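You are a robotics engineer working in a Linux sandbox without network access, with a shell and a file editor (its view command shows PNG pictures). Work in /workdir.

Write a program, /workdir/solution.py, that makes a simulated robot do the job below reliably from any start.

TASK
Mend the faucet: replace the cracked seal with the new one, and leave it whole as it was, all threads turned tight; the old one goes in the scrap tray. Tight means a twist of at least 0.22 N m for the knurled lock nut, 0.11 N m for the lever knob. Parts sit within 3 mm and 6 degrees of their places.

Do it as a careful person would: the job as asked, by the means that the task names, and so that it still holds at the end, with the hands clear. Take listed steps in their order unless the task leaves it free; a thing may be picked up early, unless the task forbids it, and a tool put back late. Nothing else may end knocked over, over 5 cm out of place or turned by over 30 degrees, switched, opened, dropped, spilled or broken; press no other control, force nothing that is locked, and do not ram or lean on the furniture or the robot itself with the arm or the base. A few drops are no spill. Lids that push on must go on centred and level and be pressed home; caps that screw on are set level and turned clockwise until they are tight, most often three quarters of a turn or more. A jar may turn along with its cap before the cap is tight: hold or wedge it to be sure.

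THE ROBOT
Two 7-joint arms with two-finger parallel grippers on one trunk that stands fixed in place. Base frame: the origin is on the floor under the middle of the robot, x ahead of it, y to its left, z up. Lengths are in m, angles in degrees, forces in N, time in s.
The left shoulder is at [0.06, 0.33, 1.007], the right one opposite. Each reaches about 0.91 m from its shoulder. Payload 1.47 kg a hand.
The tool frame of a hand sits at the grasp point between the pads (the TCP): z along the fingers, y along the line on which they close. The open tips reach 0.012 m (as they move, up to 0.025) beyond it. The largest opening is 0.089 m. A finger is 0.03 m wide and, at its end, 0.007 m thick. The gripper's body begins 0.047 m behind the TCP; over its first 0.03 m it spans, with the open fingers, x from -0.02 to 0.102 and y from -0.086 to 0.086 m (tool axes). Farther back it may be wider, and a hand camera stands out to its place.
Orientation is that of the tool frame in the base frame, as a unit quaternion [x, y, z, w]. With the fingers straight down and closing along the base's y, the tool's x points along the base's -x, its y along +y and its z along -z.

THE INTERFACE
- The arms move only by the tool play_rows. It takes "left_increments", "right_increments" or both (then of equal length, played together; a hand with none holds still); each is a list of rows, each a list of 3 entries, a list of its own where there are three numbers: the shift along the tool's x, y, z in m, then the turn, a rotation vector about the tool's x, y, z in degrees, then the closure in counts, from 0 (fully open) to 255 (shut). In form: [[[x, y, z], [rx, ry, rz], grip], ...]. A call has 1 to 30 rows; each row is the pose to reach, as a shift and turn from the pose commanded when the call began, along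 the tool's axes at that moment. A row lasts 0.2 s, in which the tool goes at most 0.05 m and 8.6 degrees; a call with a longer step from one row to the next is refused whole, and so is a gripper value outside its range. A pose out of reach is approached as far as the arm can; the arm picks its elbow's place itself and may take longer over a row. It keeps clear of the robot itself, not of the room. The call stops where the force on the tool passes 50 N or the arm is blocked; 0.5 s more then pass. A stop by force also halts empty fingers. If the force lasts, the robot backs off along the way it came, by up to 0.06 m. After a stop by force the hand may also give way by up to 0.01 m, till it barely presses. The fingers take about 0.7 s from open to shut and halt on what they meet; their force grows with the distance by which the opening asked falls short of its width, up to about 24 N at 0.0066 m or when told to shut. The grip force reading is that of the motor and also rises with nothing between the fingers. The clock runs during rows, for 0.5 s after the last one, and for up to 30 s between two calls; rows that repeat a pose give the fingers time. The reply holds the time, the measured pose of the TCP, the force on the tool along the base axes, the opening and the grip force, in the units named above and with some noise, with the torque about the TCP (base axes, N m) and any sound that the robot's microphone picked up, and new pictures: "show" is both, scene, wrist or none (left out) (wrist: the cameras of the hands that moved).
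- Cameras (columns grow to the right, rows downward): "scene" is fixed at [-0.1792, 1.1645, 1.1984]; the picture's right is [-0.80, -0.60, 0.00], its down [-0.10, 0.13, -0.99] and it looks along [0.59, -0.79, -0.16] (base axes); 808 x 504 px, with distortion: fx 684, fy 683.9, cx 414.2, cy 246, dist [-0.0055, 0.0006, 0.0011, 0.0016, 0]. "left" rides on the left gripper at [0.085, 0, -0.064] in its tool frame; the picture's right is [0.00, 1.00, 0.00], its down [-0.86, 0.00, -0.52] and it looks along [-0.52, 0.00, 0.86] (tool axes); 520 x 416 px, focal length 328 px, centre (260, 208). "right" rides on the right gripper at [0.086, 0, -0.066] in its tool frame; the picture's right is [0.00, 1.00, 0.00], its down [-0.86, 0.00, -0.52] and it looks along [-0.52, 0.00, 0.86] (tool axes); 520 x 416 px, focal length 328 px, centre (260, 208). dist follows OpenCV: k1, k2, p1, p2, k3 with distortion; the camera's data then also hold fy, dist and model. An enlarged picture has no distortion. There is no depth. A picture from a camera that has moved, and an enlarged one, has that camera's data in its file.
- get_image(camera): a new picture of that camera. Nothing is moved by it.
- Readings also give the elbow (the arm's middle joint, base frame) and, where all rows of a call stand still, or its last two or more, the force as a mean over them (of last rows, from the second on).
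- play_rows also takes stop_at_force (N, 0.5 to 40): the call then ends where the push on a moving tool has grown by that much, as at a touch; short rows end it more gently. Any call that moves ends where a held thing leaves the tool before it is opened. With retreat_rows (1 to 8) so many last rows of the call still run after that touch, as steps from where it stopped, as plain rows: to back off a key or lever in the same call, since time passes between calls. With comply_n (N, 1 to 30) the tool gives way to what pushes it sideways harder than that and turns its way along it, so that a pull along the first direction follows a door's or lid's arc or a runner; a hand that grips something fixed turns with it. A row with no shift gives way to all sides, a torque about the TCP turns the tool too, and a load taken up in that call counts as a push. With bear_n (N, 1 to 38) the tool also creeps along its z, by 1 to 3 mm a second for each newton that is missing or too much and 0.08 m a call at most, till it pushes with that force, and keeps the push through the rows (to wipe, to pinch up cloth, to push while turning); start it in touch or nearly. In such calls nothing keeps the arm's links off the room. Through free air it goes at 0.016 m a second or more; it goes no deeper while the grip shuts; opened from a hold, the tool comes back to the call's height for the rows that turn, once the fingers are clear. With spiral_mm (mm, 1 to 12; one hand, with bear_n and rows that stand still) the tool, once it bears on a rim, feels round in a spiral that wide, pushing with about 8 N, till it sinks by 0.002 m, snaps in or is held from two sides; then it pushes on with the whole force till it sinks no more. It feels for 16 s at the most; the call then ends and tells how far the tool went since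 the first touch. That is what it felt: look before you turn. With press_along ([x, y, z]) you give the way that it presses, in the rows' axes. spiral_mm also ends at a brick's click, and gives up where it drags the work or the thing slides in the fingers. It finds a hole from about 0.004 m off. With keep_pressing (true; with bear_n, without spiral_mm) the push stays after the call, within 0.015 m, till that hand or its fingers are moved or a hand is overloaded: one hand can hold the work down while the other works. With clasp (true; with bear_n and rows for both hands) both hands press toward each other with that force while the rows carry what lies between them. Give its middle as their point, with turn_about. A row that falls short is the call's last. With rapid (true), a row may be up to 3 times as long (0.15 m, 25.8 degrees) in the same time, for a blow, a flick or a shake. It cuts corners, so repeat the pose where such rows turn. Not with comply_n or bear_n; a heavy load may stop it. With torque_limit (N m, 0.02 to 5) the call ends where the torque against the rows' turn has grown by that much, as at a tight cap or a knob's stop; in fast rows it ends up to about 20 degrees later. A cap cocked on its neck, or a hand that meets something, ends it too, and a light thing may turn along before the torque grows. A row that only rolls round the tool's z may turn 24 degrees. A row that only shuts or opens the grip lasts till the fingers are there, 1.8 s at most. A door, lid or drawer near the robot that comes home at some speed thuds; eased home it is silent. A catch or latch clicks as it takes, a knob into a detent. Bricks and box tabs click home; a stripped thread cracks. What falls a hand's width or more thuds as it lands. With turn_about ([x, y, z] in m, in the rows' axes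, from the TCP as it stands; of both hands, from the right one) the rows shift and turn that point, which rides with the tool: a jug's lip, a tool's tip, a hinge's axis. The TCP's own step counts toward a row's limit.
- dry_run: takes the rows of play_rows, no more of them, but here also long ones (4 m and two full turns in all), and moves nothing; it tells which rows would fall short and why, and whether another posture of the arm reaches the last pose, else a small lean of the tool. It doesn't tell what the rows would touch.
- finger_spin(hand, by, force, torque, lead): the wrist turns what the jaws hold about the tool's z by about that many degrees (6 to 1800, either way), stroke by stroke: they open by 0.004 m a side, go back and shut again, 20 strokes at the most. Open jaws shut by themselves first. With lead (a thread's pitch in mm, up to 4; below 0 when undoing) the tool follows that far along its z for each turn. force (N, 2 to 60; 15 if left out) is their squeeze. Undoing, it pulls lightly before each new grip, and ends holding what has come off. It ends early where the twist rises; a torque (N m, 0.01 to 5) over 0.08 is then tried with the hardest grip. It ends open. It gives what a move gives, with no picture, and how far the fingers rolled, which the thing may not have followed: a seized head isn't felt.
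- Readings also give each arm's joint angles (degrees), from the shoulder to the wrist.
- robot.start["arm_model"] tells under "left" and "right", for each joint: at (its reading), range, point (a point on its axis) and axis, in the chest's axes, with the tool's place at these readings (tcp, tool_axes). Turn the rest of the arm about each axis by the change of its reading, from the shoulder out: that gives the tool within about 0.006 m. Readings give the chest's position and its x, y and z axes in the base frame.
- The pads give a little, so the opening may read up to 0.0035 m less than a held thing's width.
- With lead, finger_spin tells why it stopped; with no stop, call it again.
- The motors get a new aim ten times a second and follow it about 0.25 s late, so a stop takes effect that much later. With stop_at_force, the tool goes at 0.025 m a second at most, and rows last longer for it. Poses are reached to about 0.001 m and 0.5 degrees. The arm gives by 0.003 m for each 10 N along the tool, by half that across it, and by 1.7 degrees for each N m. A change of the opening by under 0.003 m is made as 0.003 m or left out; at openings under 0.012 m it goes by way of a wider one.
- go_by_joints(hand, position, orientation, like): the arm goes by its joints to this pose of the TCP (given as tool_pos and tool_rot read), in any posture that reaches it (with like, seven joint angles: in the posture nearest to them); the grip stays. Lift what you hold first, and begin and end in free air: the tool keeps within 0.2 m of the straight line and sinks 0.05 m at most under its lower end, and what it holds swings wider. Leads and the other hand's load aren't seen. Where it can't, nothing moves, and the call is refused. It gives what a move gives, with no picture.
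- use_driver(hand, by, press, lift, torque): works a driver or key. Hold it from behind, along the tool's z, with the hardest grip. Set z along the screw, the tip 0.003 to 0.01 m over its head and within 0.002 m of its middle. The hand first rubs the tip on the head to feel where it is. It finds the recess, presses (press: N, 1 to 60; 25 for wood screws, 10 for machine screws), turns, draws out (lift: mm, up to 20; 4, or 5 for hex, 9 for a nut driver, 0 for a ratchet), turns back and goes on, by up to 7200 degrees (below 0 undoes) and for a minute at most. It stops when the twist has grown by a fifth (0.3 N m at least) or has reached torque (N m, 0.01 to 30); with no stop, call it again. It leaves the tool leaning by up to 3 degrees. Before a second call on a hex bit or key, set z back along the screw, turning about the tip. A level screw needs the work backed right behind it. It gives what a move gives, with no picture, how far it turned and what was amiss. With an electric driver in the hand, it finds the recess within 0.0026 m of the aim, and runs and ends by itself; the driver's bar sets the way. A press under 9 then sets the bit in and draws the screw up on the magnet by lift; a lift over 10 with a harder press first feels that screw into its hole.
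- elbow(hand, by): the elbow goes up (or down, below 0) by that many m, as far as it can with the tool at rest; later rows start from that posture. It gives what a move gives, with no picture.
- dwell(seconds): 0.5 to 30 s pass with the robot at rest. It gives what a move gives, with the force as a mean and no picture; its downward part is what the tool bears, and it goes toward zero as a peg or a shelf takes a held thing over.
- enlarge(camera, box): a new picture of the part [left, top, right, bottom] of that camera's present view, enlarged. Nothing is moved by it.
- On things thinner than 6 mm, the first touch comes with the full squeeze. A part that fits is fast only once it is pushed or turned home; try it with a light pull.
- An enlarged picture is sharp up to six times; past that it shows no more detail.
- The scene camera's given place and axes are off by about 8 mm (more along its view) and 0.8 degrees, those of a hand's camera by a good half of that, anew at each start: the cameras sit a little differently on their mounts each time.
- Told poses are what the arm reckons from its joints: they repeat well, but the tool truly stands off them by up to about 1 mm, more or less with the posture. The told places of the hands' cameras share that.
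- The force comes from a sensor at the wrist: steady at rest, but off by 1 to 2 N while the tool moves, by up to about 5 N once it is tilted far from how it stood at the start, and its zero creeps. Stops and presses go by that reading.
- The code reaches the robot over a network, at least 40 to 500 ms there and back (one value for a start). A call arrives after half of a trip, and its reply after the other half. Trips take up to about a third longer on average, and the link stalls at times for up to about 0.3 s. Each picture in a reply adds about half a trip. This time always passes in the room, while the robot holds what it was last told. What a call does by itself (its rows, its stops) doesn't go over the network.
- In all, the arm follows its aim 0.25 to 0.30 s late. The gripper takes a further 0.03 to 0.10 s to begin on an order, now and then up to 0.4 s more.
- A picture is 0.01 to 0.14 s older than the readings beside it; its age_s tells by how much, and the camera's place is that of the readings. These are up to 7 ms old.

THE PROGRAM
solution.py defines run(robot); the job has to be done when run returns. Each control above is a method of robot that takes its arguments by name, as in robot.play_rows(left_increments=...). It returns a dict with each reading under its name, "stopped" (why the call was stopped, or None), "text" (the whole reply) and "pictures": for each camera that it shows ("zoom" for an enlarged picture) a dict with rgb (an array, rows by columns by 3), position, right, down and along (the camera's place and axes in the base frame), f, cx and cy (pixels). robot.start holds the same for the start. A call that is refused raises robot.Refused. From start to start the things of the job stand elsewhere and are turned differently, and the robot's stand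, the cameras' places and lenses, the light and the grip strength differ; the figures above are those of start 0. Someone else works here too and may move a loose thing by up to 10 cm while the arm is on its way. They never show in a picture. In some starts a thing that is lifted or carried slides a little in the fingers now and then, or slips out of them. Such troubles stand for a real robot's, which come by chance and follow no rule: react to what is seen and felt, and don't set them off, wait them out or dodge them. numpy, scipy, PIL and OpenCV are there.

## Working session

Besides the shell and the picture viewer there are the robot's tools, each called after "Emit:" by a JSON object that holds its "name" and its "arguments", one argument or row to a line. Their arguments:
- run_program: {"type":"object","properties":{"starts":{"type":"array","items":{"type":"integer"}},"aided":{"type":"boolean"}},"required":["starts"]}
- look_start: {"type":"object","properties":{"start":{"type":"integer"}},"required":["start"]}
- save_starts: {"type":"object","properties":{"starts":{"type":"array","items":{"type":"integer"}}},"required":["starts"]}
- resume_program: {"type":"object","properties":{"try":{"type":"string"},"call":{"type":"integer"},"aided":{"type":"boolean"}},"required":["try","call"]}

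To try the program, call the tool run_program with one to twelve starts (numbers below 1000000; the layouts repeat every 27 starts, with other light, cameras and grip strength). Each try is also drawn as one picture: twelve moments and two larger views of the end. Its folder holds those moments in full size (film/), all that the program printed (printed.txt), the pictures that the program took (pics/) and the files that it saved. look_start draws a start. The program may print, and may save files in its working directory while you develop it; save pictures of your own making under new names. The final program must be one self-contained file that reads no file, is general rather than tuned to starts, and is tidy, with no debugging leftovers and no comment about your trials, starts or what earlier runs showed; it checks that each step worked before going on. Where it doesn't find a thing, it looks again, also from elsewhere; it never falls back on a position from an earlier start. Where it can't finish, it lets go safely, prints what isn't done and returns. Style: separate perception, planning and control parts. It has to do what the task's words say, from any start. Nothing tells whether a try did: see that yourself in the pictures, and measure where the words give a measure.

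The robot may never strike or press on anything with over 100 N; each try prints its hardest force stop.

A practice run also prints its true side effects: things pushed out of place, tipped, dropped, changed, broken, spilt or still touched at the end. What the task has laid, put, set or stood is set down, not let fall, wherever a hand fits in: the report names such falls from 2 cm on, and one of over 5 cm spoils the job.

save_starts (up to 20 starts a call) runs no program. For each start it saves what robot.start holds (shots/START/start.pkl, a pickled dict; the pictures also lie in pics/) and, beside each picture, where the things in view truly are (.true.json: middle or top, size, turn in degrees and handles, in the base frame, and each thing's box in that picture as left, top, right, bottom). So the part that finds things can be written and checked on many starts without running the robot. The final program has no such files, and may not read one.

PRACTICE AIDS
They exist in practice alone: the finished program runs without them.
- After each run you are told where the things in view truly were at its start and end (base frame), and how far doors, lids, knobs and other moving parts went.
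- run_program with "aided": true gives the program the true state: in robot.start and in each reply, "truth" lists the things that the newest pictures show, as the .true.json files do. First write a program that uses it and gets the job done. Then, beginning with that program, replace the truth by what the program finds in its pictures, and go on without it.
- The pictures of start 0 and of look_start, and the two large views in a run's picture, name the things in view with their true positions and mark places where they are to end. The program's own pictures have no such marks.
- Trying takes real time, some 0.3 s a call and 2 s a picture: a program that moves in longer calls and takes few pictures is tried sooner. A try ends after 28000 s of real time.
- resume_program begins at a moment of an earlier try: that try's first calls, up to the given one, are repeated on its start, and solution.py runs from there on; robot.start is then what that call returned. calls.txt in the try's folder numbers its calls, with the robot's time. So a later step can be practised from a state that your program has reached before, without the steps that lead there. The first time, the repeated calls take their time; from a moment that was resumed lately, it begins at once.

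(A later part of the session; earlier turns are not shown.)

Emit:
{"name": "run_program", "arguments": {
  "starts": [4024,4025,4026,4027,4028,4029,4030,4031,4032,4033,4034,4035]
}}

```text
start 4024: the program ran to its end; ended at 1575 s after 745 calls; force stops 0; side effects: none; picture: runs/080_start4024/film.png
truly, at the start (base frame, m): new seal middle [0.626, -0.004, 0.744], turned 81.0 degrees; swivel spout middle [0.641, 0.238, 0.868], turned -70.0 degrees; blue top seal middle [0.67, 0.16, 0.871], turned -90.0 degrees; glide ring middle [0.67, 0.16, 0.88], turned -90.0 degrees; dome cover middle [0.67, 0.16, 0.905], turned -90.0 degrees; faucet lever middle [0.67, 0.129, 0.923], turned -90.0 degrees; knurled lock nut middle [0.67, 0.16, 0.891], turned -90.0 degrees; lever knob middle [0.67, 0.16, 0.943], turned -90.0 degrees; cracked seal middle [0.67, 0.16, 0.812], turned -90.0 degrees; scrap tray top [0.645, -0.125, 0.743], turned -90.0 degrees; leg socket middle [0.51, -0.265, 0.762], turned 0.0 degrees
truly, at the end (base frame, m): new seal middle [0.67, 0.161, 0.812], turned 150.0 degrees; swivel spout middle [0.641, 0.238, 0.868], turned -70.0 degrees; blue top seal middle [0.67, 0.159, 0.871], turned -90.0 degrees; glide ring middle [0.67, 0.159, 0.88], turned -90.0 degrees; dome cover middle [0.67, 0.16, 0.905], turned -90.0 degrees; faucet lever middle [0.669, 0.128, 0.923], turned -91.0 degrees; knurled lock nut middle [0.67, 0.16, 0.891], turned 38.0 degrees; lever knob middle [0.67, 0.16, 0.943], turned -147.0 degrees; cracked seal middle [0.644, -0.124, 0.748], turned 153.0 degrees; scrap tray top [0.646, -0.125, 0.743], turned -90.0 degrees; cabinet floor panel middle [0.605, -0.572, 0.749], turned -90.0 degrees;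 faucet leaflet middle [0.938, -0.012, 0.873], turned -73.0 degrees; scrap tray middle [0.646, -0.125, 0.754], turned -90.0 degrees; leg socket middle [0.51, -0.347, 0.762], turned 0.0 degrees
The faucet is mended.
calls 745 pics 76 sim 1574.9 real 1668 cpu 30

start 4025: the program ran to its end; ended at 1429 s after 728 calls; force stops 0; side effects: none; picture: runs/080_start4025/film.png
truly, at the start (base frame, m): new seal middle [0.627, 0.015, 0.744], turned -108.0 degrees; swivel spout middle [0.568, 0.198, 0.868], turned -25.0 degrees; blue top seal middle [0.643, 0.163, 0.871], turned -45.0 degrees; glide ring middle [0.643, 0.163, 0.88], turned -45.0 degrees; dome cover middle [0.643, 0.163, 0.905], turned -45.0 degrees; faucet lever middle [0.666, 0.14, 0.923], turned -45.0 degrees; knurled lock nut middle [0.643, 0.163, 0.891], turned -45.0 degrees; lever knob middle [0.643, 0.163, 0.943], turned -45.0 degrees; cracked seal middle [0.643, 0.163, 0.812], turned -45.0 degrees; scrap tray top [0.827, -0.057, 0.743], turned -45.0 degrees
truly, at the end (base frame, m): new seal middle [0.643, 0.162, 0.812], turned -9.0 degrees; swivel spout middle [0.568, 0.198, 0.868], turned -25.0 degrees; blue top seal middle [0.644, 0.162, 0.871], turned -46.0 degrees; glide ring middle [0.644, 0.162, 0.88], turned -47.0 degrees; dome cover middle [0.644, 0.163, 0.905], turned -45.0 degrees; faucet lever middle [0.666, 0.141, 0.923], turned -45.0 degrees; knurled lock nut middle [0.643, 0.163, 0.891], turned 71.0 degrees; lever knob middle [0.643, 0.163, 0.943], turned 70.0 degrees; cracked seal middle [0.818, -0.054, 0.748], turned -102.0 degrees; scrap tray top [0.827, -0.058, 0.743], turned -45.0 degrees; faucet leaflet middle [0.91, 0.271, 0.873],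 turned -54.0 degrees; scrap tray middle [0.827, -0.058, 0.754], turned -45.0 degrees
The faucet is mended.
calls 728 pics 76 sim 1428.8 real 1538 cpu 28

start 4026: the program ran to its end; ended at 1664 s after 784 calls; force stops 0; side effects: none; picture: runs/080_start4026/film.png
truly, at the start (base frame, m): new seal middle [0.676, -0.149, 0.744], turned 161.0 degrees; swivel spout middle [0.568, 0.127, 0.868], turned -25.0 degrees; blue top seal middle [0.643, 0.092, 0.871], turned -45.0 degrees; glide ring middle [0.643, 0.092, 0.88], turned -45.0 degrees; dome cover middle [0.643, 0.092, 0.905], turned -45.0 degrees; faucet lever middle [0.666, 0.07, 0.923], turned -45.0 degrees; knurled lock nut middle [0.643, 0.092, 0.891], turned -45.0 degrees; lever knob middle [0.643, 0.092, 0.943], turned -45.0 degrees; cracked seal middle [0.643, 0.092, 0.812], turned -45.0 degrees; scrap tray top [0.766, -0.036, 0.743], turned 162.0 degrees
truly, at the end (base frame, m): new seal middle [0.643, 0.092, 0.812], turned 78.0 degrees; swivel spout middle [0.568, 0.125, 0.868], turned -24.0 degrees; blue top seal middle [0.644, 0.091, 0.871], turned -46.0 degrees; glide ring middle [0.644, 0.091, 0.88], turned -45.0 degrees; dome cover middle [0.644, 0.092, 0.905], turned -45.0 degrees; faucet lever middle [0.666, 0.07, 0.923], turned -44.0 degrees; knurled lock nut middle [0.643, 0.092, 0.891], turned 66.0 degrees; lever knob middle [0.643, 0.092, 0.943], turned -105.0 degrees; cracked seal middle [0.766, -0.038, 0.748], turned -56.0 degrees; scrap tray top [0.766, -0.036, 0.743], turned 162.0 degrees; scrap tray middle [0.766, -0.036, 0.754], turned 162.0 degrees; faucet leaflet middle [0.952, 0.139, 0.873], turned -45.0 degrees
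The faucet is mended.
calls 784 pics 87 sim 1663.9 real 1766 cpu 41

start 4027: the program ran to its end; ended at 1762 s after 716 calls; force stops 0; side effects: none; picture: runs/080_start4027/film.png
truly, at the start (base frame, m): new seal middle [0.733, -0.009, 0.744], turned 0.0 degrees; swivel spout middle [0.641, 0.288, 0.868], turned -70.0 degrees; blue top seal middle [0.67, 0.21, 0.871], turned -90.0 degrees; glide ring middle [0.67, 0.21, 0.88], turned -90.0 degrees; dome cover middle [0.67, 0.21, 0.905], turned -90.0 degrees; faucet lever middle [0.67, 0.179, 0.923], turned -90.0 degrees; knurled lock nut middle [0.67, 0.21, 0.891], turned -90.0 degrees; lever knob middle [0.67, 0.21, 0.943], turned -90.0 degrees; cracked seal middle [0.67, 0.21, 0.812], turned -90.0 degrees; scrap tray top [0.557, 0.014, 0.743], turned -149.0 degrees; leg socket middle [0.51, -0.215, 0.762], turned 0.0 degrees; leg socket middle [0.51, -0.297, 0.762], turned 0.0 degrees; scrap tray middle [0.557, 0.014, 0.754], turned -149.0 degrees
truly, at the end (base frame, m): new seal middle [0.67, 0.209, 0.812], turned 146.0 degrees; swivel spout middle [0.642, 0.288, 0.868], turned -71.0 degrees; blue top seal middle [0.67, 0.209, 0.871], turned -92.0 degrees; glide ring middle [0.67, 0.209, 0.88], turned -76.0 degrees; dome cover middle [0.67, 0.21, 0.905], turned -99.0 degrees; faucet lever middle [0.671, 0.179, 0.923], turned -89.0 degrees; knurled lock nut middle [0.67, 0.21, 0.891], turned 19.0 degrees; lever knob middle [0.67, 0.21, 0.943], turned -148.0 degrees; cracked seal middle [0.559, 0.017, 0.748], turned 138.0 degrees; scrap tray top [0.557, 0.014, 0.743], turned -149.0 degrees; scrap tray middle [0.557, 0.014, 0.754], turned -149.0 degrees; faucet leaflet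 middle [0.925, 0.05, 0.873], turned -104.0 degrees; cabinet floor panel middle [0.605, -0.522, 0.749], turned -90.0 degrees; cabinet leg middle [0.655, -0.742, 0.787], turned -90.0 degrees
The faucet is mended.
calls 716 pics 80 sim 1761.9 real 1849 cpu 31

start 4028: the program ran to its end; ended at 1959 s after 975 calls; force stops 0; side effects: none; picture: runs/080_start4028/film.png
truly, at the start (base frame, m): new seal middle [0.489, 0.139, 0.744], turned -39.0 degrees; swivel spout middle [0.641, 0.188, 0.868], turned -70.0 degrees; blue top seal middle [0.67, 0.11, 0.871], turned -90.0 degrees; glide ring middle [0.67, 0.11, 0.88], turned -90.0 degrees; dome cover middle [0.67, 0.11, 0.905], turned -90.0 degrees; faucet lever middle [0.67, 0.079, 0.923], turned -90.0 degrees; knurled lock nut middle [0.67, 0.11, 0.891], turned -90.0 degrees; lever knob middle [0.67, 0.11, 0.943], turned -90.0 degrees; cracked seal middle [0.67, 0.11, 0.812], turned -90.0 degrees; scrap tray top [0.645, -0.175, 0.743], turned -90.0 degrees
truly, at the end (base frame, m): new seal middle [0.669, 0.11, 0.812], turned 13.0 degrees; swivel spout middle [0.641, 0.188, 0.868], turned -70.0 degrees; blue top seal middle [0.67, 0.109, 0.871], turned -90.0 degrees; glide ring middle [0.67, 0.109, 0.88], turned -89.0 degrees; dome cover middle [0.67, 0.109, 0.905], turned -90.0 degrees; faucet lever middle [0.67, 0.079, 0.923], turned -90.0 degrees; knurled lock nut middle [0.67, 0.11, 0.891], turned -142.0 degrees; lever knob middle [0.67, 0.11, 0.943], turned -121.0 degrees; cracked seal middle [0.644, -0.173, 0.748], turned -144.0 degrees; scrap tray top [0.645, -0.175, 0.743], turned -90.0 degrees; leg socket middle [0.51, -0.397, 0.762], turned 0.0 degrees; cabinet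 floor panel middle [0.605, -0.622, 0.749], turned -90.0 degrees; scrap tray middle [0.645, -0.175, 0.754], turned -90.0 degrees
The faucet is mended.
calls 975 pics 109 sim 1959.2 real 2024 cpu 60

start 4029: the program ran to its end; ended at 1535 s after 779 calls; force stops 0; side effects: none; picture: runs/080_start4029/film.png
truly, at the start (base frame, m): new seal middle [0.603, 0.048, 0.744], turned -57.0 degrees; swivel spout middle [0.641, 0.238, 0.868], turned -70.0 degrees; blue top seal middle [0.67, 0.16, 0.871], turned -90.0 degrees; glide ring middle [0.67, 0.16, 0.88], turned -90.0 degrees; dome cover middle [0.67, 0.16, 0.905], turned -90.0 degrees; faucet lever middle [0.67, 0.129, 0.923], turned -90.0 degrees; knurled lock nut middle [0.67, 0.16, 0.891], turned -90.0 degrees; lever knob middle [0.67, 0.16, 0.943], turned -90.0 degrees; cracked seal middle [0.67, 0.16, 0.812], turned -90.0 degrees; scrap tray top [0.612, -0.07, 0.743], turned -13.0 degrees
truly, at the end (base frame, m): new seal middle [0.67, 0.159, 0.812], turned 100.0 degrees; swivel spout middle [0.642, 0.238, 0.868], turned -71.0 degrees; blue top seal middle [0.67, 0.159, 0.871], turned -92.0 degrees; glide ring middle [0.67, 0.159, 0.88], turned -91.0 degrees; dome cover middle [0.67, 0.161, 0.905], turned -90.0 degrees; faucet lever middle [0.67, 0.129, 0.923], turned -90.0 degrees; knurled lock nut middle [0.67, 0.16, 0.891], turned 23.0 degrees; lever knob middle [0.67, 0.16, 0.943], turned 28.0 degrees; cracked seal middle [0.607, -0.071, 0.748], turned -125.0 degrees; scrap tray top [0.612, -0.07, 0.743], turned -13.0 degrees; scrap tray middle [0.612, -0.07, 0.754], turned -13.0 degrees; faucet leaflet middle [0.922, -0.03, 0.873], turned -93.0 degrees;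 cabinet floor panel middle [0.605, -0.572, 0.749], turned -90.0 degrees; leg socket middle [0.51, -0.347, 0.762], turned 0.0 degrees
The faucet is mended.
calls 779 pics 87 sim 1534.6 real 1713 cpu 36

start 4030: the program ran to its end; ended at 1708 s after 714 calls; force stops 0; side effects: none; picture: runs/080_start4030/film.png
truly, at the start (base frame, m): new seal middle [0.607, 0.193, 0.744], turned -171.0 degrees; swivel spout middle [0.641, 0.138, 0.868], turned -70.0 degrees; blue top seal middle [0.67, 0.06, 0.871], turned -90.0 degrees; glide ring middle [0.67, 0.06, 0.88], turned -90.0 degrees; dome cover middle [0.67, 0.06, 0.905], turned -90.0 degrees; faucet lever middle [0.67, 0.029, 0.923], turned -90.0 degrees; knurled lock nut middle [0.67, 0.06, 0.891], turned -90.0 degrees; lever knob middle [0.67, 0.06, 0.943], turned -90.0 degrees; cracked seal middle [0.67, 0.06, 0.812], turned -90.0 degrees; scrap tray top [0.645, -0.225, 0.743], turned -90.0 degrees
truly, at the end (base frame, m): new seal middle [0.67, 0.061, 0.813], turned -108.0 degrees; swivel spout middle [0.643, 0.139, 0.868], turned -71.0 degrees; blue top seal middle [0.67, 0.059, 0.871], turned -94.0 degrees; glide ring middle [0.67, 0.059, 0.88], turned -94.0 degrees; dome cover middle [0.671, 0.06, 0.905], turned -89.0 degrees; faucet lever middle [0.67, 0.028, 0.923], turned -90.0 degrees; knurled lock nut middle [0.67, 0.06, 0.891], turned 37.0 degrees; lever knob middle [0.67, 0.06, 0.943], turned -151.0 degrees; cracked seal middle [0.644, -0.223, 0.748], turned -150.0 degrees; scrap tray top [0.645, -0.225, 0.743], turned -90.0 degrees; leg socket middle [0.51, -0.447, 0.762], turned 0.0 degrees; cabinet floor panel middle [0.605, -0.672, 0.749], turned -90.0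 degrees; leg socket middle [0.612, -0.447, 0.762], turned 0.0 degrees; leg socket middle [0.51, -0.365, 0.762], turned 0.0 degrees; scrap tray middle [0.645, -0.225, 0.754], turned -90.0 degrees
The faucet is mended.
calls 714 pics 75 sim 1707.6 real 1807 cpu 30

start 4031: the program ran to its end; ended at 1529 s after 749 calls; force stops 0; side effects: none; picture: runs/080_start4031/film.png
truly, at the start (base frame, m): new seal middle [0.71, -0.048, 0.744], turned -90.0 degrees; swivel spout middle [0.641, 0.238, 0.868], turned -70.0 degrees; blue top seal middle [0.67, 0.16, 0.871], turned -90.0 degrees; glide ring middle [0.67, 0.16, 0.88], turned -90.0 degrees; dome cover middle [0.67, 0.16, 0.905], turned -90.0 degrees; faucet lever middle [0.67, 0.129, 0.923], turned -90.0 degrees; knurled lock nut middle [0.67, 0.16, 0.891], turned -90.0 degrees; lever knob middle [0.67, 0.16, 0.943], turned -90.0 degrees; cracked seal middle [0.67, 0.16, 0.812], turned -90.0 degrees; scrap tray top [0.594, -0.009, 0.743], turned 15.0 degrees
truly, at the end (base frame, m): new seal middle [0.67, 0.16, 0.812], turned 37.0 degrees; swivel spout middle [0.641, 0.238, 0.868], turned -70.0 degrees; blue top seal middle [0.67, 0.159, 0.871], turned -89.0 degrees; glide ring middle [0.67, 0.159, 0.88], turned -90.0 degrees; dome cover middle [0.67, 0.16, 0.905], turned -90.0 degrees; faucet lever middle [0.67, 0.129, 0.923], turned -90.0 degrees; knurled lock nut middle [0.67, 0.16, 0.891], turned -52.0 degrees; lever knob middle [0.67, 0.16, 0.943], turned 26.0 degrees; cracked seal middle [0.595, -0.006, 0.748], turned 137.0 degrees; scrap tray top [0.594, -0.009, 0.743], turned 15.0 degrees; scrap tray middle [0.594, -0.009, 0.754], turned 15.0 degrees; cabinet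 floor panel middle [0.605, -0.572, 0.749], turned -90.0 degrees; leg socket middle [0.51, -0.347, 0.762], turned 0.0 degrees
The faucet is mended.
calls 749 pics 80 sim 1529.1 real 1656 cpu 33

start 4032: the program ran to its end; ended at 1455 s after 729 calls; force stops 0; side effects: none; picture: runs/080_start4032/film.png
truly, at the start (base frame, m): new seal middle [0.569, 0.147, 0.744], turned 104.0 degrees; swivel spout middle [0.641, 0.338, 0.868], turned -70.0 degrees; blue top seal middle [0.67, 0.26, 0.871], turned -90.0 degrees; glide ring middle [0.67, 0.26, 0.88], turned -90.0 degrees; dome cover middle [0.67, 0.26, 0.905], turned -90.0 degrees; faucet lever middle [0.67, 0.229, 0.923], turned -90.0 degrees; knurled lock nut middle [0.67, 0.26, 0.891], turned -90.0 degrees; lever knob middle [0.67, 0.26, 0.943], turned -90.0 degrees; cracked seal middle [0.67, 0.26, 0.812], turned -90.0 degrees; scrap tray top [0.645, -0.025, 0.743], turned -90.0 degrees
truly, at the end (base frame, m): new seal middle [0.67, 0.26, 0.812], turned 136.0 degrees; swivel spout middle [0.643, 0.339, 0.868], turned -72.0 degrees; blue top seal middle [0.67, 0.26, 0.871], turned -91.0 degrees; glide ring middle [0.67, 0.26, 0.88], turned -113.0 degrees; dome cover middle [0.67, 0.26, 0.905], turned -96.0 degrees; faucet lever middle [0.669, 0.229, 0.923], turned -92.0 degrees; knurled lock nut middle [0.67, 0.26, 0.891], turned 6.0 degrees; lever knob middle [0.67, 0.26, 0.943], turned -134.0 degrees; cracked seal middle [0.644, -0.026, 0.748], turned -121.0 degrees; scrap tray top [0.645, -0.025, 0.743], turned -90.0 degrees; faucet leaflet middle [0.913, 0.093, 0.873], turned -80.0 degrees; cabinet floor panel middle [0.605, -0.472, 0.749], turned -90.0 degrees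; scrap tray middle [0.645, -0.025, 0.754], turned -90.0 degrees
The faucet is mended.
calls 729 pics 85 sim 1454.9 real 1597 cpu 33

start 4033: the program ran to its end; ended at 1505 s after 734 calls; force stops 0; side effects: none; picture: runs/080_start4033/film.png
truly, at the start (base frame, m): new seal middle [0.485, 0.031, 0.744], turned 54.0 degrees; swivel spout middle [0.641, 0.188, 0.868], turned -70.0 degrees; blue top seal middle [0.67, 0.11, 0.871], turned -90.0 degrees; glide ring middle [0.67, 0.11, 0.88], turned -90.0 degrees; dome cover middle [0.67, 0.11, 0.905], turned -90.0 degrees; faucet lever middle [0.67, 0.079, 0.923], turned -90.0 degrees; knurled lock nut middle [0.67, 0.11, 0.891], turned -90.0 degrees; lever knob middle [0.67, 0.11, 0.943], turned -90.0 degrees; cracked seal middle [0.67, 0.11, 0.812], turned -90.0 degrees; scrap tray top [0.691, -0.057, 0.743], turned -16.0 degrees
truly, at the end (base frame, m): new seal middle [0.669, 0.111, 0.813], turned 123.0 degrees; swivel spout middle [0.641, 0.188, 0.868], turned -70.0 degrees; blue top seal middle [0.67, 0.109, 0.871], turned -90.0 degrees; glide ring middle [0.67, 0.109, 0.88], turned -90.0 degrees; dome cover middle [0.671, 0.11, 0.905], turned -84.0 degrees; faucet lever middle [0.67, 0.078, 0.923], turned -90.0 degrees; knurled lock nut middle [0.67, 0.11, 0.891], turned -140.0 degrees; lever knob middle [0.67, 0.11, 0.943], turned -149.0 degrees; cracked seal middle [0.69, -0.06, 0.748], turned -128.0 degrees; scrap tray top [0.691, -0.056, 0.743], turned -16.0 degrees; scrap tray middle [0.691, -0.056, 0.754], turned -16.0 degrees; leg socket middle [0.51, -0.397, 0.762], turned 0.0 degrees; cabinet floor panel middle [0.605, -0.622, 0.749], turned -90.0 degrees
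The faucet is mended.
calls 734 pics 87 sim 1505.1 real 1607 cpu 35

start 4034: the program ran to its end; ended at 1401 s after 696 calls; force stops 0; side effects: none; picture: runs/080_start4034/film.png
truly, at the start (base frame, m): new seal middle [0.654, 0.322, 0.744], turned -169.0 degrees; swivel spout middle [0.641, 0.288, 0.868], turned -70.0 degrees; blue top seal middle [0.67, 0.21, 0.871], turned -90.0 degrees; glide ring middle [0.67, 0.21, 0.88], turned -90.0 degrees; dome cover middle [0.67, 0.21, 0.905], turned -90.0 degrees; faucet lever middle [0.67, 0.179, 0.923], turned -90.0 degrees; knurled lock nut middle [0.67, 0.21, 0.891], turned -90.0 degrees; lever knob middle [0.67, 0.21, 0.943], turned -90.0 degrees; cracked seal middle [0.67, 0.21, 0.812], turned -90.0 degrees; scrap tray top [0.581, 0.002, 0.743], turned -148.0 degrees
truly, at the end (base frame, m): new seal middle [0.67, 0.209, 0.812], turned 145.0 degrees; swivel spout middle [0.642, 0.288, 0.868], turned -70.0 degrees; blue top seal middle [0.67, 0.209, 0.871], turned -90.0 degrees; glide ring middle [0.67, 0.209, 0.88], turned -90.0 degrees; dome cover middle [0.671, 0.21, 0.905], turned -105.0 degrees; faucet lever middle [0.671, 0.178, 0.923], turned -89.0 degrees; knurled lock nut middle [0.67, 0.21, 0.891], turned 30.0 degrees; lever knob middle [0.67, 0.21, 0.943], turned -147.0 degrees; cracked seal middle [0.579, 0.003, 0.748], turned 139.0 degrees; scrap tray top [0.582, 0.002, 0.743], turned -148.0 degrees; scrap tray middle [0.582, 0.002, 0.754], turned -148.0 degrees; cabinet floor panel middle [0.605, -0.522, 0.749], turned -90.0 degrees; cabinet leg middle [0.655, -0.742, 0.787], turned -90.0 degrees; faucet leaflet middle [0.933, -0.022, 0.873], turned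 -74.0 degrees
The faucet is mended.
calls 696 pics 76 sim 1400.6 real 1504 cpu 30

start 4035: the program ran to its end; ended at 1575 s after 757 calls; force stops 0; side effects: none; picture: runs/080_start4035/film.png
truly, at the start (base frame, m): new seal middle [0.728, -0.046, 0.744], turned 178.0 degrees; swivel spout middle [0.641, 0.188, 0.868], turned -70.0 degrees; blue top seal middle [0.67, 0.11, 0.871], turned -90.0 degrees; glide ring middle [0.67, 0.11, 0.88], turned -90.0 degrees; dome cover middle [0.67, 0.11, 0.905], turned -90.0 degrees; faucet lever middle [0.67, 0.079, 0.923], turned -90.0 degrees; knurled lock nut middle [0.67, 0.11, 0.891], turned -90.0 degrees; lever knob middle [0.67, 0.11, 0.943], turned -90.0 degrees; cracked seal middle [0.67, 0.11, 0.812], turned -90.0 degrees; scrap tray top [0.573, -0.082, 0.743], turned 80.0 degrees
truly, at the end (base frame, m): new seal middle [0.67, 0.11, 0.812], turned -77.0 degrees; swivel spout middle [0.641, 0.188, 0.868], turned -70.0 degrees; blue top seal middle [0.67, 0.11, 0.871], turned -91.0 degrees; glide ring middle [0.67, 0.109, 0.88], turned -91.0 degrees; dome cover middle [0.67, 0.109, 0.905], turned -106.0 degrees; faucet lever middle [0.669, 0.079, 0.923], turned -91.0 degrees; knurled lock nut middle [0.67, 0.11, 0.891], turned 154.0 degrees; lever knob middle [0.67, 0.11, 0.943], turned -149.0 degrees; cracked seal middle [0.574, -0.08, 0.748], turned 143.0 degrees; scrap tray top [0.573, -0.082, 0.743], turned 80.0 degrees; scrap tray middle [0.573, -0.082, 0.754], turned 80.0 degrees; leg socket middle [0.51, -0.397, 0.762], turned 0.0 degrees; cabinet floor panel middle [0.605, -0.622, 0.749], turned -90.0 degrees
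The faucet is mended.
calls 757 pics 86 sim 1575.1 real 1762 cpu 44
```

```bash
cd /workdir/dev; cp -r src src_v080; cat summ.sh; bash summ.sh 080 2>&1 | cut -c1-220 | head -70
```

```text
cd /workdir/runs
for d in $1_*; do echo "== $d $(wc -l < $d/calls.txt) $(grep -E '\] yaws' $d/trace.txt | cut -d' ' -f6) $(head -1 $d/printed.txt | cut -c1-90)"; grep -E "^.{0,14}(dropped|swept|spout yaw|enter spout|forms)|SOUND" $d/trace.txt | sed 's/  */ /g' | awk '/spout yaw/{printf "yaw %s; ", $5; next} /enter spout/{printf "e%.0f ", $5*1000; next} /forms/{printf "f:%s ", $5; next} /SOUND/{printf "THUD "; next} {printf "\n  %s\n", substr($0,1,90)}' ; echo; done
== 080_start4024 745 109.9 The faucet is mended.
e-12 e-12 yaw 109.9; yaw 110.7; yaw 110; 
== 080_start4025 728 155.1 The faucet is mended.
e-12 e-12 yaw 157; yaw 155.9; yaw 155; 
== 080_start4026 784 154.7 The faucet is mended.
e-12 e-12 yaw 156.4; yaw 156; f:lever f:lever 
== 080_start4027 716 109.9 The faucet is mended.
e-12 e-12 yaw 110.2; yaw 110.8; yaw 109.3; 
== 080_start4028 975 109.8 The faucet is mended.

  [270 526s] dropped knurled lock nut <[0.6714 0.112 0.9485] yaw 70.5 lean 0.1>
e-12 e-12 THUD 
  [550 1031s] dropped glide ring <[0.5012 0.2471 0.9326] yaw -41.2 lean 0.3>
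f:ring f:ring yaw 108.5; yaw 109.8; yaw 110; yaw 110.3; yaw 110; THUD 
  [820 1580s] dropped lever knob <[0.5191 0.0391 0.9695] yaw -32.3 lean 0.1>
f:knob f:knob f:knob f:knob 
== 080_start4029 779 109.6 The faucet is mended.
e-5 e-5 e-4 e-11 e-3 e-3 e-2 e-3 e-2 e-4 e-2 e-13 yaw 109.9; yaw 109.4; yaw 110.3; yaw 109.7; 
== 080_start4030 714 109.8 The faucet is mended.
e-12 e-12 yaw 110.3; yaw 109.4; 
== 080_start4031 749 110.3 The faucet is mended.
e-4 e-12 e-13 yaw 111.5; yaw 110.5; 
== 080_start4032 729 110.2 The faucet is mended.
e-12 e-3 e-6 e-3 e-12 yaw 110.3; yaw 111; yaw 108.6; 
== 080_start4033 734 109.8 The faucet is mended.
e-12 e-12 yaw 111.4; yaw 110.3; 
== 080_start4034 696 109.9 The faucet is mended.
e-13 e-12 yaw 110.2; yaw 111.3; yaw 109.8; 
== 080_start4035 757 110 The faucet is mended.
e-11 e-12 yaw 111.9; yaw 111.1; yaw 110.4; f:lever f:lever f:lever f:lever 
```

```bash
cd /workdir/dev; sed -n 476,800p src/f_job.py
```

```text
class Repair:
    """The steps of the repair."""

    def __init__(self, arm, idle_arm, bench):
        self.arm, self.bench = arm, bench
        self.hand, helper = Hand(arm, bench), Hand(idle_arm, bench)
        self.hand.other, helper.other, helper.waiting = helper, self.hand, True
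        self.planner, self.hand.uncover = self.hand.planner, self.uncover
        self.outward = arm.chain.outward(bench.foot)
        self.clear = bench.foot[2] + POST_TOP + 0.012

    def steps(self):
        """The name, the method and the arguments of each step."""
        steps = [(f"take off the {part.name}", self.lay_aside, part, self.bench.foot)
                 for part in (KNOB, LEVER, DOME, NUT, GLIDE)]
        steps += [("set the spout and its top seal on the peg", self.park_spout),
                  ("put the cracked seal in the scrap tray", self.scrap_old_seal),
                  ("fit the new seal", self.fit_new_seal),
                  ("put back the spout and its top seal", self.return_spout),
                  ("put back the glide ring", self.put_back, GLIDE),
                  ("put back the knurled lock nut", self.lock_spout)]
        steps += [(f"put back the {part.name}", self.put_back, part) for part in (DOME, LEVER, KNOB)]
        return steps + [("take the hand clear", self.stand_back, self.bench.foot)]

    # ---- looking at the faucet

    def sight_post(self):
        """Where the bare post stands for the hand in its present posture."""
        foot = self.bench.foot
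        fit = fit_shape(self.arm.look_at(foot + UP * 0.17, 0.035), POST, Pose(foot), level_slides(0.003))
        trace('post', (fit.pose.origin - foot) * 1000, fit.score)
        return fit.pose.origin if fit.score > 0.15 else foot

    def over_post(self, yaw=None):
        """Takes the empty hand up over the post."""
        if span(self.arm.aim.origin, self.bench.foot) < 0.1:
            self.arm.rise_to(self.clear + 0.035)
        self.hand.go(tool_pose(at_height(self.bench.foot, self.clear + 0.04), self.outward if yaw is None else yaw))

    def height_on_post(self, part, yaw):
        """How far over its seat the part is seen from over the post, or None."""
        self.over_post(yaw)
        seat = self.bench.seat(part)
        view = self.arm.look_at(seat.origin + UP * (part.shape.height + 0.006), 0.04)
        bodies = [(POST, Pose(self.bench.foot))] * (part is not KNOB)
        fit = fit_shape(view, part.shape, seat.shifted(UP * 0.009), [slide(UP * 0.012), *level_slides(0.001)], bodies,
                        costs=[0, 0.03, 0.03], accept=lambda pose: has_colour(view, part, pose, bodies))
        trace('on post', part.name, (fit.pose.origin - seat.origin) * 1000, fit.score, getattr(view, 'colour', None))
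        return fit.pose.origin[2] - seat.origin[2] if fit.score > 0.25 else None

    def stands_proud(self, part, yaw):
        """Whether the part is seen to sit too high on the post, from this side or else from another."""
        for side in (yaw, self.outward + 50, self.outward - 50):
            if (height := self.height_on_post(part, side)) is not None:
                return height > 0.003
        return False

    def stand_back(self, point):
        """Takes the hand to where its camera looks down on the point from afar."""
        self.hand.go(self.arm.camera.tool_for(at_height(point, self.bench.foot[2]), 0.42, self.outward, 31))

    # ---- taking apart

    def lever_side(self):
        """The hand's yaw for the lever: along its handle, whichever way the wrist does better."""
        yaw = self.bench.lever_yaw
        return yaw if abs(wrap(yaw - self.outward)) < 135 else yaw + 180

    def comes_free(self):
        """Whether a light pull lifts the held part."""
        before = self.arm.pose.origin[2]
        stopped = self.arm.feel_along(UP * 0.005, 6, 0.001)
        trace('pull', stopped, (self.arm.pose.origin[2] - before) * 1000, self.arm.force)
        return self.hand.has_dropped() or (not stopped and self.arm.pose.origin[2] > before + 0.002)

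    def unscrew(self, part):
        """Undoes the part stroke by stroke until a light pull lifts it. Returns whether the jaws got hold of it."""
        arm, seat = self.arm, self.bench.seat(part)
        for stroke in range(26):
            pose = seat.shifted(UP * min(stroke, 14) * part.pitch / 2)
            if stroke:
                arm.roll(180, step=20, free=True)
                arm.move(grip_pose(part, pose.origin, self.outward - 90))
            if not self.hand.close_on(part, pose):
                return False
            arm.roll(-180, part.pitch / 2)
            if self.comes_free():
                trace('free after', stroke + 1)
                return True
            self.hand.release(part.width + 0.013)
        raise Failure(f"the {part.name} does not come off its thread")

    def lift_off(self, part):
        """Lifts the part off the post, if it is there. Returns whether the jaws got hold of it."""
        arm, hand, seat = self.arm, self.hand, self.bench.seat(part)
        yaw = self.lever_side() if part is LEVER else self.outward - 90 * bool(part.pitch)
        arm.jaws(part.width + 0.024)
        self.over_post(yaw)
        arm.feel(grip_pose(part, seat.origin, yaw), 8, 0.005)
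        for _ in range(3):
            if not (self.unscrew(part) if part.pitch else hand.close_on(part, seat)):
                arm.jaws(part.width + 0.024)
                self.over_post(yaw)
                return False
            rise = self.clear - (arm.aim * hand.hold.pose).origin[2]
            if not arm.feel_along(UP * rise, 10, 0.005) or hand.has_dropped():
                return True
            hand.release()
            arm.feel(grip_pose(part, seat.origin, yaw), 8, 0.005)
        raise Failure(f"the {part.name} does not come off")

    def lay_aside(self, part, near):
        """Brings the part to a bare place of the table: from the post, or from where it has fallen near that point."""
        hand, bench = self.hand, self.bench
        for _ in range(6):
            held = bench.is_at_post(near) and self.lift_off(part)
            if not held and (pose := hand.find(part, near)):
                if pose.origin[2] < bench.foot[2] + 0.01 and not bench.is_in_tray(pose.origin):
                    return
                held = hand.take(part)
            if held and hand.set_down():
                return
            if not held and part not in bench.places and bench.is_at_post(near):
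                break
            near = hand.left_at.origin if held else bench.foot
        raise Failure(f"the {part.name} has been lost")

    # ---- the spout

    def grip_spout(self, seat, height):
        """Takes the spout by its tube, `height` over its seat or down on it. Returns at which height that is."""
        arm, hand, guess = self.arm, self.hand, seat.shifted(UP * height)
        bodies = [(POST, Pose(self.bench.foot))]
        for _ in range(3):
            arm.jaws(0.045)
            hand.go((guess * SPOUT_HELD.inverse()).shifted(UP * 0.07))
            view, guesses = arm.look(), (guess, seat) if height > 0.025 else (guess,)
            fit = best_of(fit_yaw(view, TUBE, pose, 25, bodies) for pose in guesses)
            trace('tube', [fit_yaw(view, TUBE, pose, 25, bodies).score for pose in guesses])
            trace('spout', fit.pose, fit.score)
            if fit.score < 0.2:
                raise Failure("the spout is not to be seen where it was left")
            guess = fit.pose
            grasp = guess * SPOUT_HELD.inverse()
            arm.move(grasp.shifted(UP * 0.04))
            if not arm.feel(grasp, 5, 0.004) and hand.close_on(SPOUT, guess):
                hand.hold.pose = SPOUT_HELD
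                return guess.origin[2] - seat.origin[2]
        raise Failure("the spout cannot be gripped")

    def remeasure_spout(self):
        """Updates how the spout sits in the jaws, where it swings at the lightest knock. Returns its pose."""
        hand = self.hand
        if hand.has_dropped():
            raise Slipped("the spout has slipped out of the fingers")
        last = self.arm.pose * hand.hold.pose
        shape, cost = (FREE_SPOUT, 0.02) if last.origin[2] > self.top_over(last) + 0.008 else (SPOUT.shape, 0.06)
        fit = hand.measure(0.006, 7, shape, cost)
        if fit.score < 0.42:
            fit = best_of((fit, hand.measure(0.03, 15, shape, 0.06)))
        if fit.score < 0.2:
            raise Failure("it cannot be made out how the spout sits in the fingers")
        hand.hold.pose = fit.pose
        return self.arm.pose * fit.pose

    def top_over(self, seat):
        """The height at which the post or the peg ends."""
        return self.bench.foot[2] + (POST_TOP if self.bench.is_at_post(seat.origin) else PEG_TOP)

    def lift_spout(self, seat):
        """Draws the held spout off the post or the peg."""
        arm, hand, top = self.arm, self.hand, self.top_over(seat)
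        for _ in range(5):
            pose = self.remeasure_spout()
            if pose.origin[2] > top + 0.008:
                return
            level = upright(pose.origin, pose.yaw)
            if pose.lean > 2.5:
                arm.feel(hand.hold.tool_at(level), 6, 0.002)
            arm.feel_along(UP * (top + 0.016 - pose.origin[2]), 12, 0.004)
        raise Failure("the spout does not come off")

    def enter_spout(self, seat):
        """Carries the held spout over the post or the peg, and lowers it until its bore is on the close fit there."""
        arm, hand = self.arm, self.hand
        entry = self.bench.foot[2] + (SHOULDER - 0.001 if self.bench.is_at_post(seat.origin) else PEG_TOP - 0.002)
        leaning = seat.nudged(swivel(0.5 * np.cross(heading(seat.yaw), UP)))

        def tool_for(z, offset):
            return hand.hold.tool_at(Pose(at_height(seat.origin + turn("z", seat.yaw) @ offset, z), leaning.axes))

        hand.go(hand.hold.tool_at(Pose(at_height(seat.origin, self.top_over(seat) + 0.02), seat.axes)))
        for offset in search_pattern(0.0007) * 2:
            z = self.remeasure_spout().origin[2]
            if z > entry + 0.008:
                arm.move(tool_for(z + 0.002, offset))
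                arm.feel(tool_for(entry + 0.004, offset), 3, 0.004)
                if self.remeasure_spout().origin[2] > entry + 0.008:
                    continue
            arm.move(tool_for(entry + 0.003, offset))
            arm.feel(tool_for(entry - 0.012, offset), 3.5, 0.001)
            z = (arm.pose * hand.hold.pose).origin[2]
            trace('enter spout', z - entry, offset * 1000, arm.force)
            if hand.has_dropped() or (z < entry - 0.008 and (z := self.remeasure_spout().origin[2]) < entry - 0.005):
                trace('entered', z - entry)
                return
            arm.rise_to(arm.aim.origin[2] + entry + 0.004 - z)
        raise Failure("the spout does not go on")

    def seat_spout(self, seat):
        """Pushes the entered spout down; where it sticks, eases the side load and lifts its tube a little."""
        arm, hand = self.arm, self.hand
        arm.rest()
        free = arm.force
        for _ in range(6):
            hub = arm.aim * hand.hold.pose
            arm.feel_along(UP * (seat.origin[2] - 0.002 - hub.origin[2]), 7, 0.0025)
            hub = arm.pose * hand.hold.pose
            trace('seat spout', hub.origin[2] - seat.origin[2], arm.force - free)
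            if hub.origin[2] < seat.origin[2] + 0.002 or hand.has_dropped():
                return
            ease = 0.00025 * (arm.force - free) * [1, 1, 0] + UP * 0.001
            tube_up = swivel(0.7 * np.cross(heading(seat.yaw), UP), hub.to_world([0, 0, 0.02]) - arm.aim.origin)
            arm.play([arm.aim.nudged(tube_up).shifted(ease)] * 2)

    def spout_height(self, seat):
        """How far over its seat the spout with its top seal is seen from over its tube, or None."""
        above = seat * SPOUT_HELD.inverse()
        self.hand.go(Pose(at_height(above.origin, max(above.origin[2] + 0.07, self.arm.aim.origin[2])), above.axes))
        view = self.arm.look_at(seat.origin + UP * 0.075, 0.06)
        bodies = [(POST, Pose(self.bench.foot))]
        fit = fit_shape(view, SPOUT.shape, seat.shifted(UP * 0.034), [slide(UP * 0.038), *level_slides(0.001)], bodies,
                        accept=lambda pose: has_colour(view, SPOUT, pose, bodies))
        trace('spout height', (fit.pose.origin - seat.origin) * 1000, fit.score)
        return fit.pose.origin[2] - seat.origin[2] if fit.score > 0.2 else None

    def settle_top_seal(self):
        """Where the top seal has caught on the post's shoulder, centres it from two sides so that it slides down."""
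        arm, bench = self.arm, self.bench
        for side in (45, -45, 45, -45):
            yaw = self.outward + wrap(bench.spout_yaw + side - self.outward, 180)
            height = self.height_on_post(TOP_SEAL, yaw)
            if height is not None and height < 0.004:
                return
            arm.jaws(0.066)
            arm.feel(grip_pose(GLIDE, bench.seat(GLIDE).origin, yaw), 4, 0.005)
            arm.jaws(0)
            arm.jaws(0.066)
        self.over_post()

    def move_spout(self, source, target):
        """Moves the spout to the other seat, anew where it slides back, sticks or leaves its top seal behind."""
        arm, hand, bench = self.arm, self.hand, self.bench
        seat, height = source, 0.0
        for _ in range(7):
            apart = self.grip_spout(seat, height) < height - 0.02
            with suppress(Slipped):
                if seat is source or apart:
                    self.lift_spout(seat)
                    self.enter_spout(target)
                self.seat_spout(target)
            hand.release(0.045)
            seat = bench.places[SPOUT] = min(source, target, key=lambda one: span(one.origin, hand.left_at.origin))
            arm.rise_to(arm.aim.origin[2] + 0.05)
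            height = self.spout_height(seat)
            if (height is None or height > 0.004) and bench.is_at_post(seat.origin):
                self.settle_top_seal()
                height = self.spout_height(seat)
            if need(height, "the spout with its top seal is not to be seen") < 0.004 and seat is target:
                return
        raise Failure("the spout does not go down to its seat")

    def park_spout(self):
        arm, bench = self.arm, self.bench
        seat = need(self.planner.peg_pose(), "the spout cannot be set on its peg")
        for rise in (0.07, 0.12, 0.17):
            self.hand.go((seat * SPOUT_HELD.inverse()).shifted(UP * rise))
            fit = fit_shape(arm.look_at(bench.peg + UP * 0.05, 0.055), PEG, upright(bench.peg, bench.yaw),
                            level_slides(0.02), contrast=0.06)
            trace('peg', fit.pose, fit.score)
            if fit.score > 0.2:
                bench.peg = fit.pose.origin
                self.move_spout(bench.seat(SPOUT), upright(bench.peg + UP * PEG_FOOT, seat.yaw))
                return
        raise Failure("the peg is not to be seen")

    def return_spout(self):
        seat = self.bench.on_post(SPOUT.seat, self.bench.spout_yaw + DRAG)
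        self.hand.go((seat * SPOUT_HELD.inverse()).shifted(UP * 0.095))
        self.move_spout(self.bench.places[SPOUT], upright(self.sight_post() + UP * SPOUT.seat, seat.yaw))
        self.bench.places[SPOUT] = seat
        self.settle_top_seal()

    def spout_error(self, yaw):
        """By how much the spout is seen to be turned from that yaw."""
        places = self.bench.places
        self.stand_back(places[SPOUT].origin)
        fit = fit_yaw(self.arm.look(), TUBE, places[SPOUT], 40)
        trace('spout yaw', fit.pose.yaw, fit.score)
        if fit.score < 0.2:
            raise Failure("the spout is not to be seen")
        places[SPOUT] = fit.pose
        return wrap(fit.pose.yaw - yaw)

    def swivel_spout(self, yaw, tolerance=0.7):
        """Swivels the loose spout to that yaw."""
        arm, places = self.arm, self.bench.places
        for _ in range(4):
            error = self.spout_error(yaw)
            if abs(error) < tolerance:
                return
            grasps = swivel_grasps(places[SPOUT], -error - 0.3 * np.sign(error))
            arm.jaws(0.045)
            self.hand.go(grasps[0].shifted(UP * 0.04))
            if not arm.feel(grasps[0], 5, 0.004):
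                arm.jaws(0)
                arm.play(grasps[1:], stop_at_force=8)
                trace('swivelled', error, arm.stop_reason[:30], arm.force)
                places[SPOUT] = upright(places[SPOUT].origin, azimuth(arm.pose.origin - places[SPOUT].origin))
            arm.jaws(0.045)
            arm.rise_to(arm.aim.origin[2] + 0.07)

    def uncover(self, part):
```

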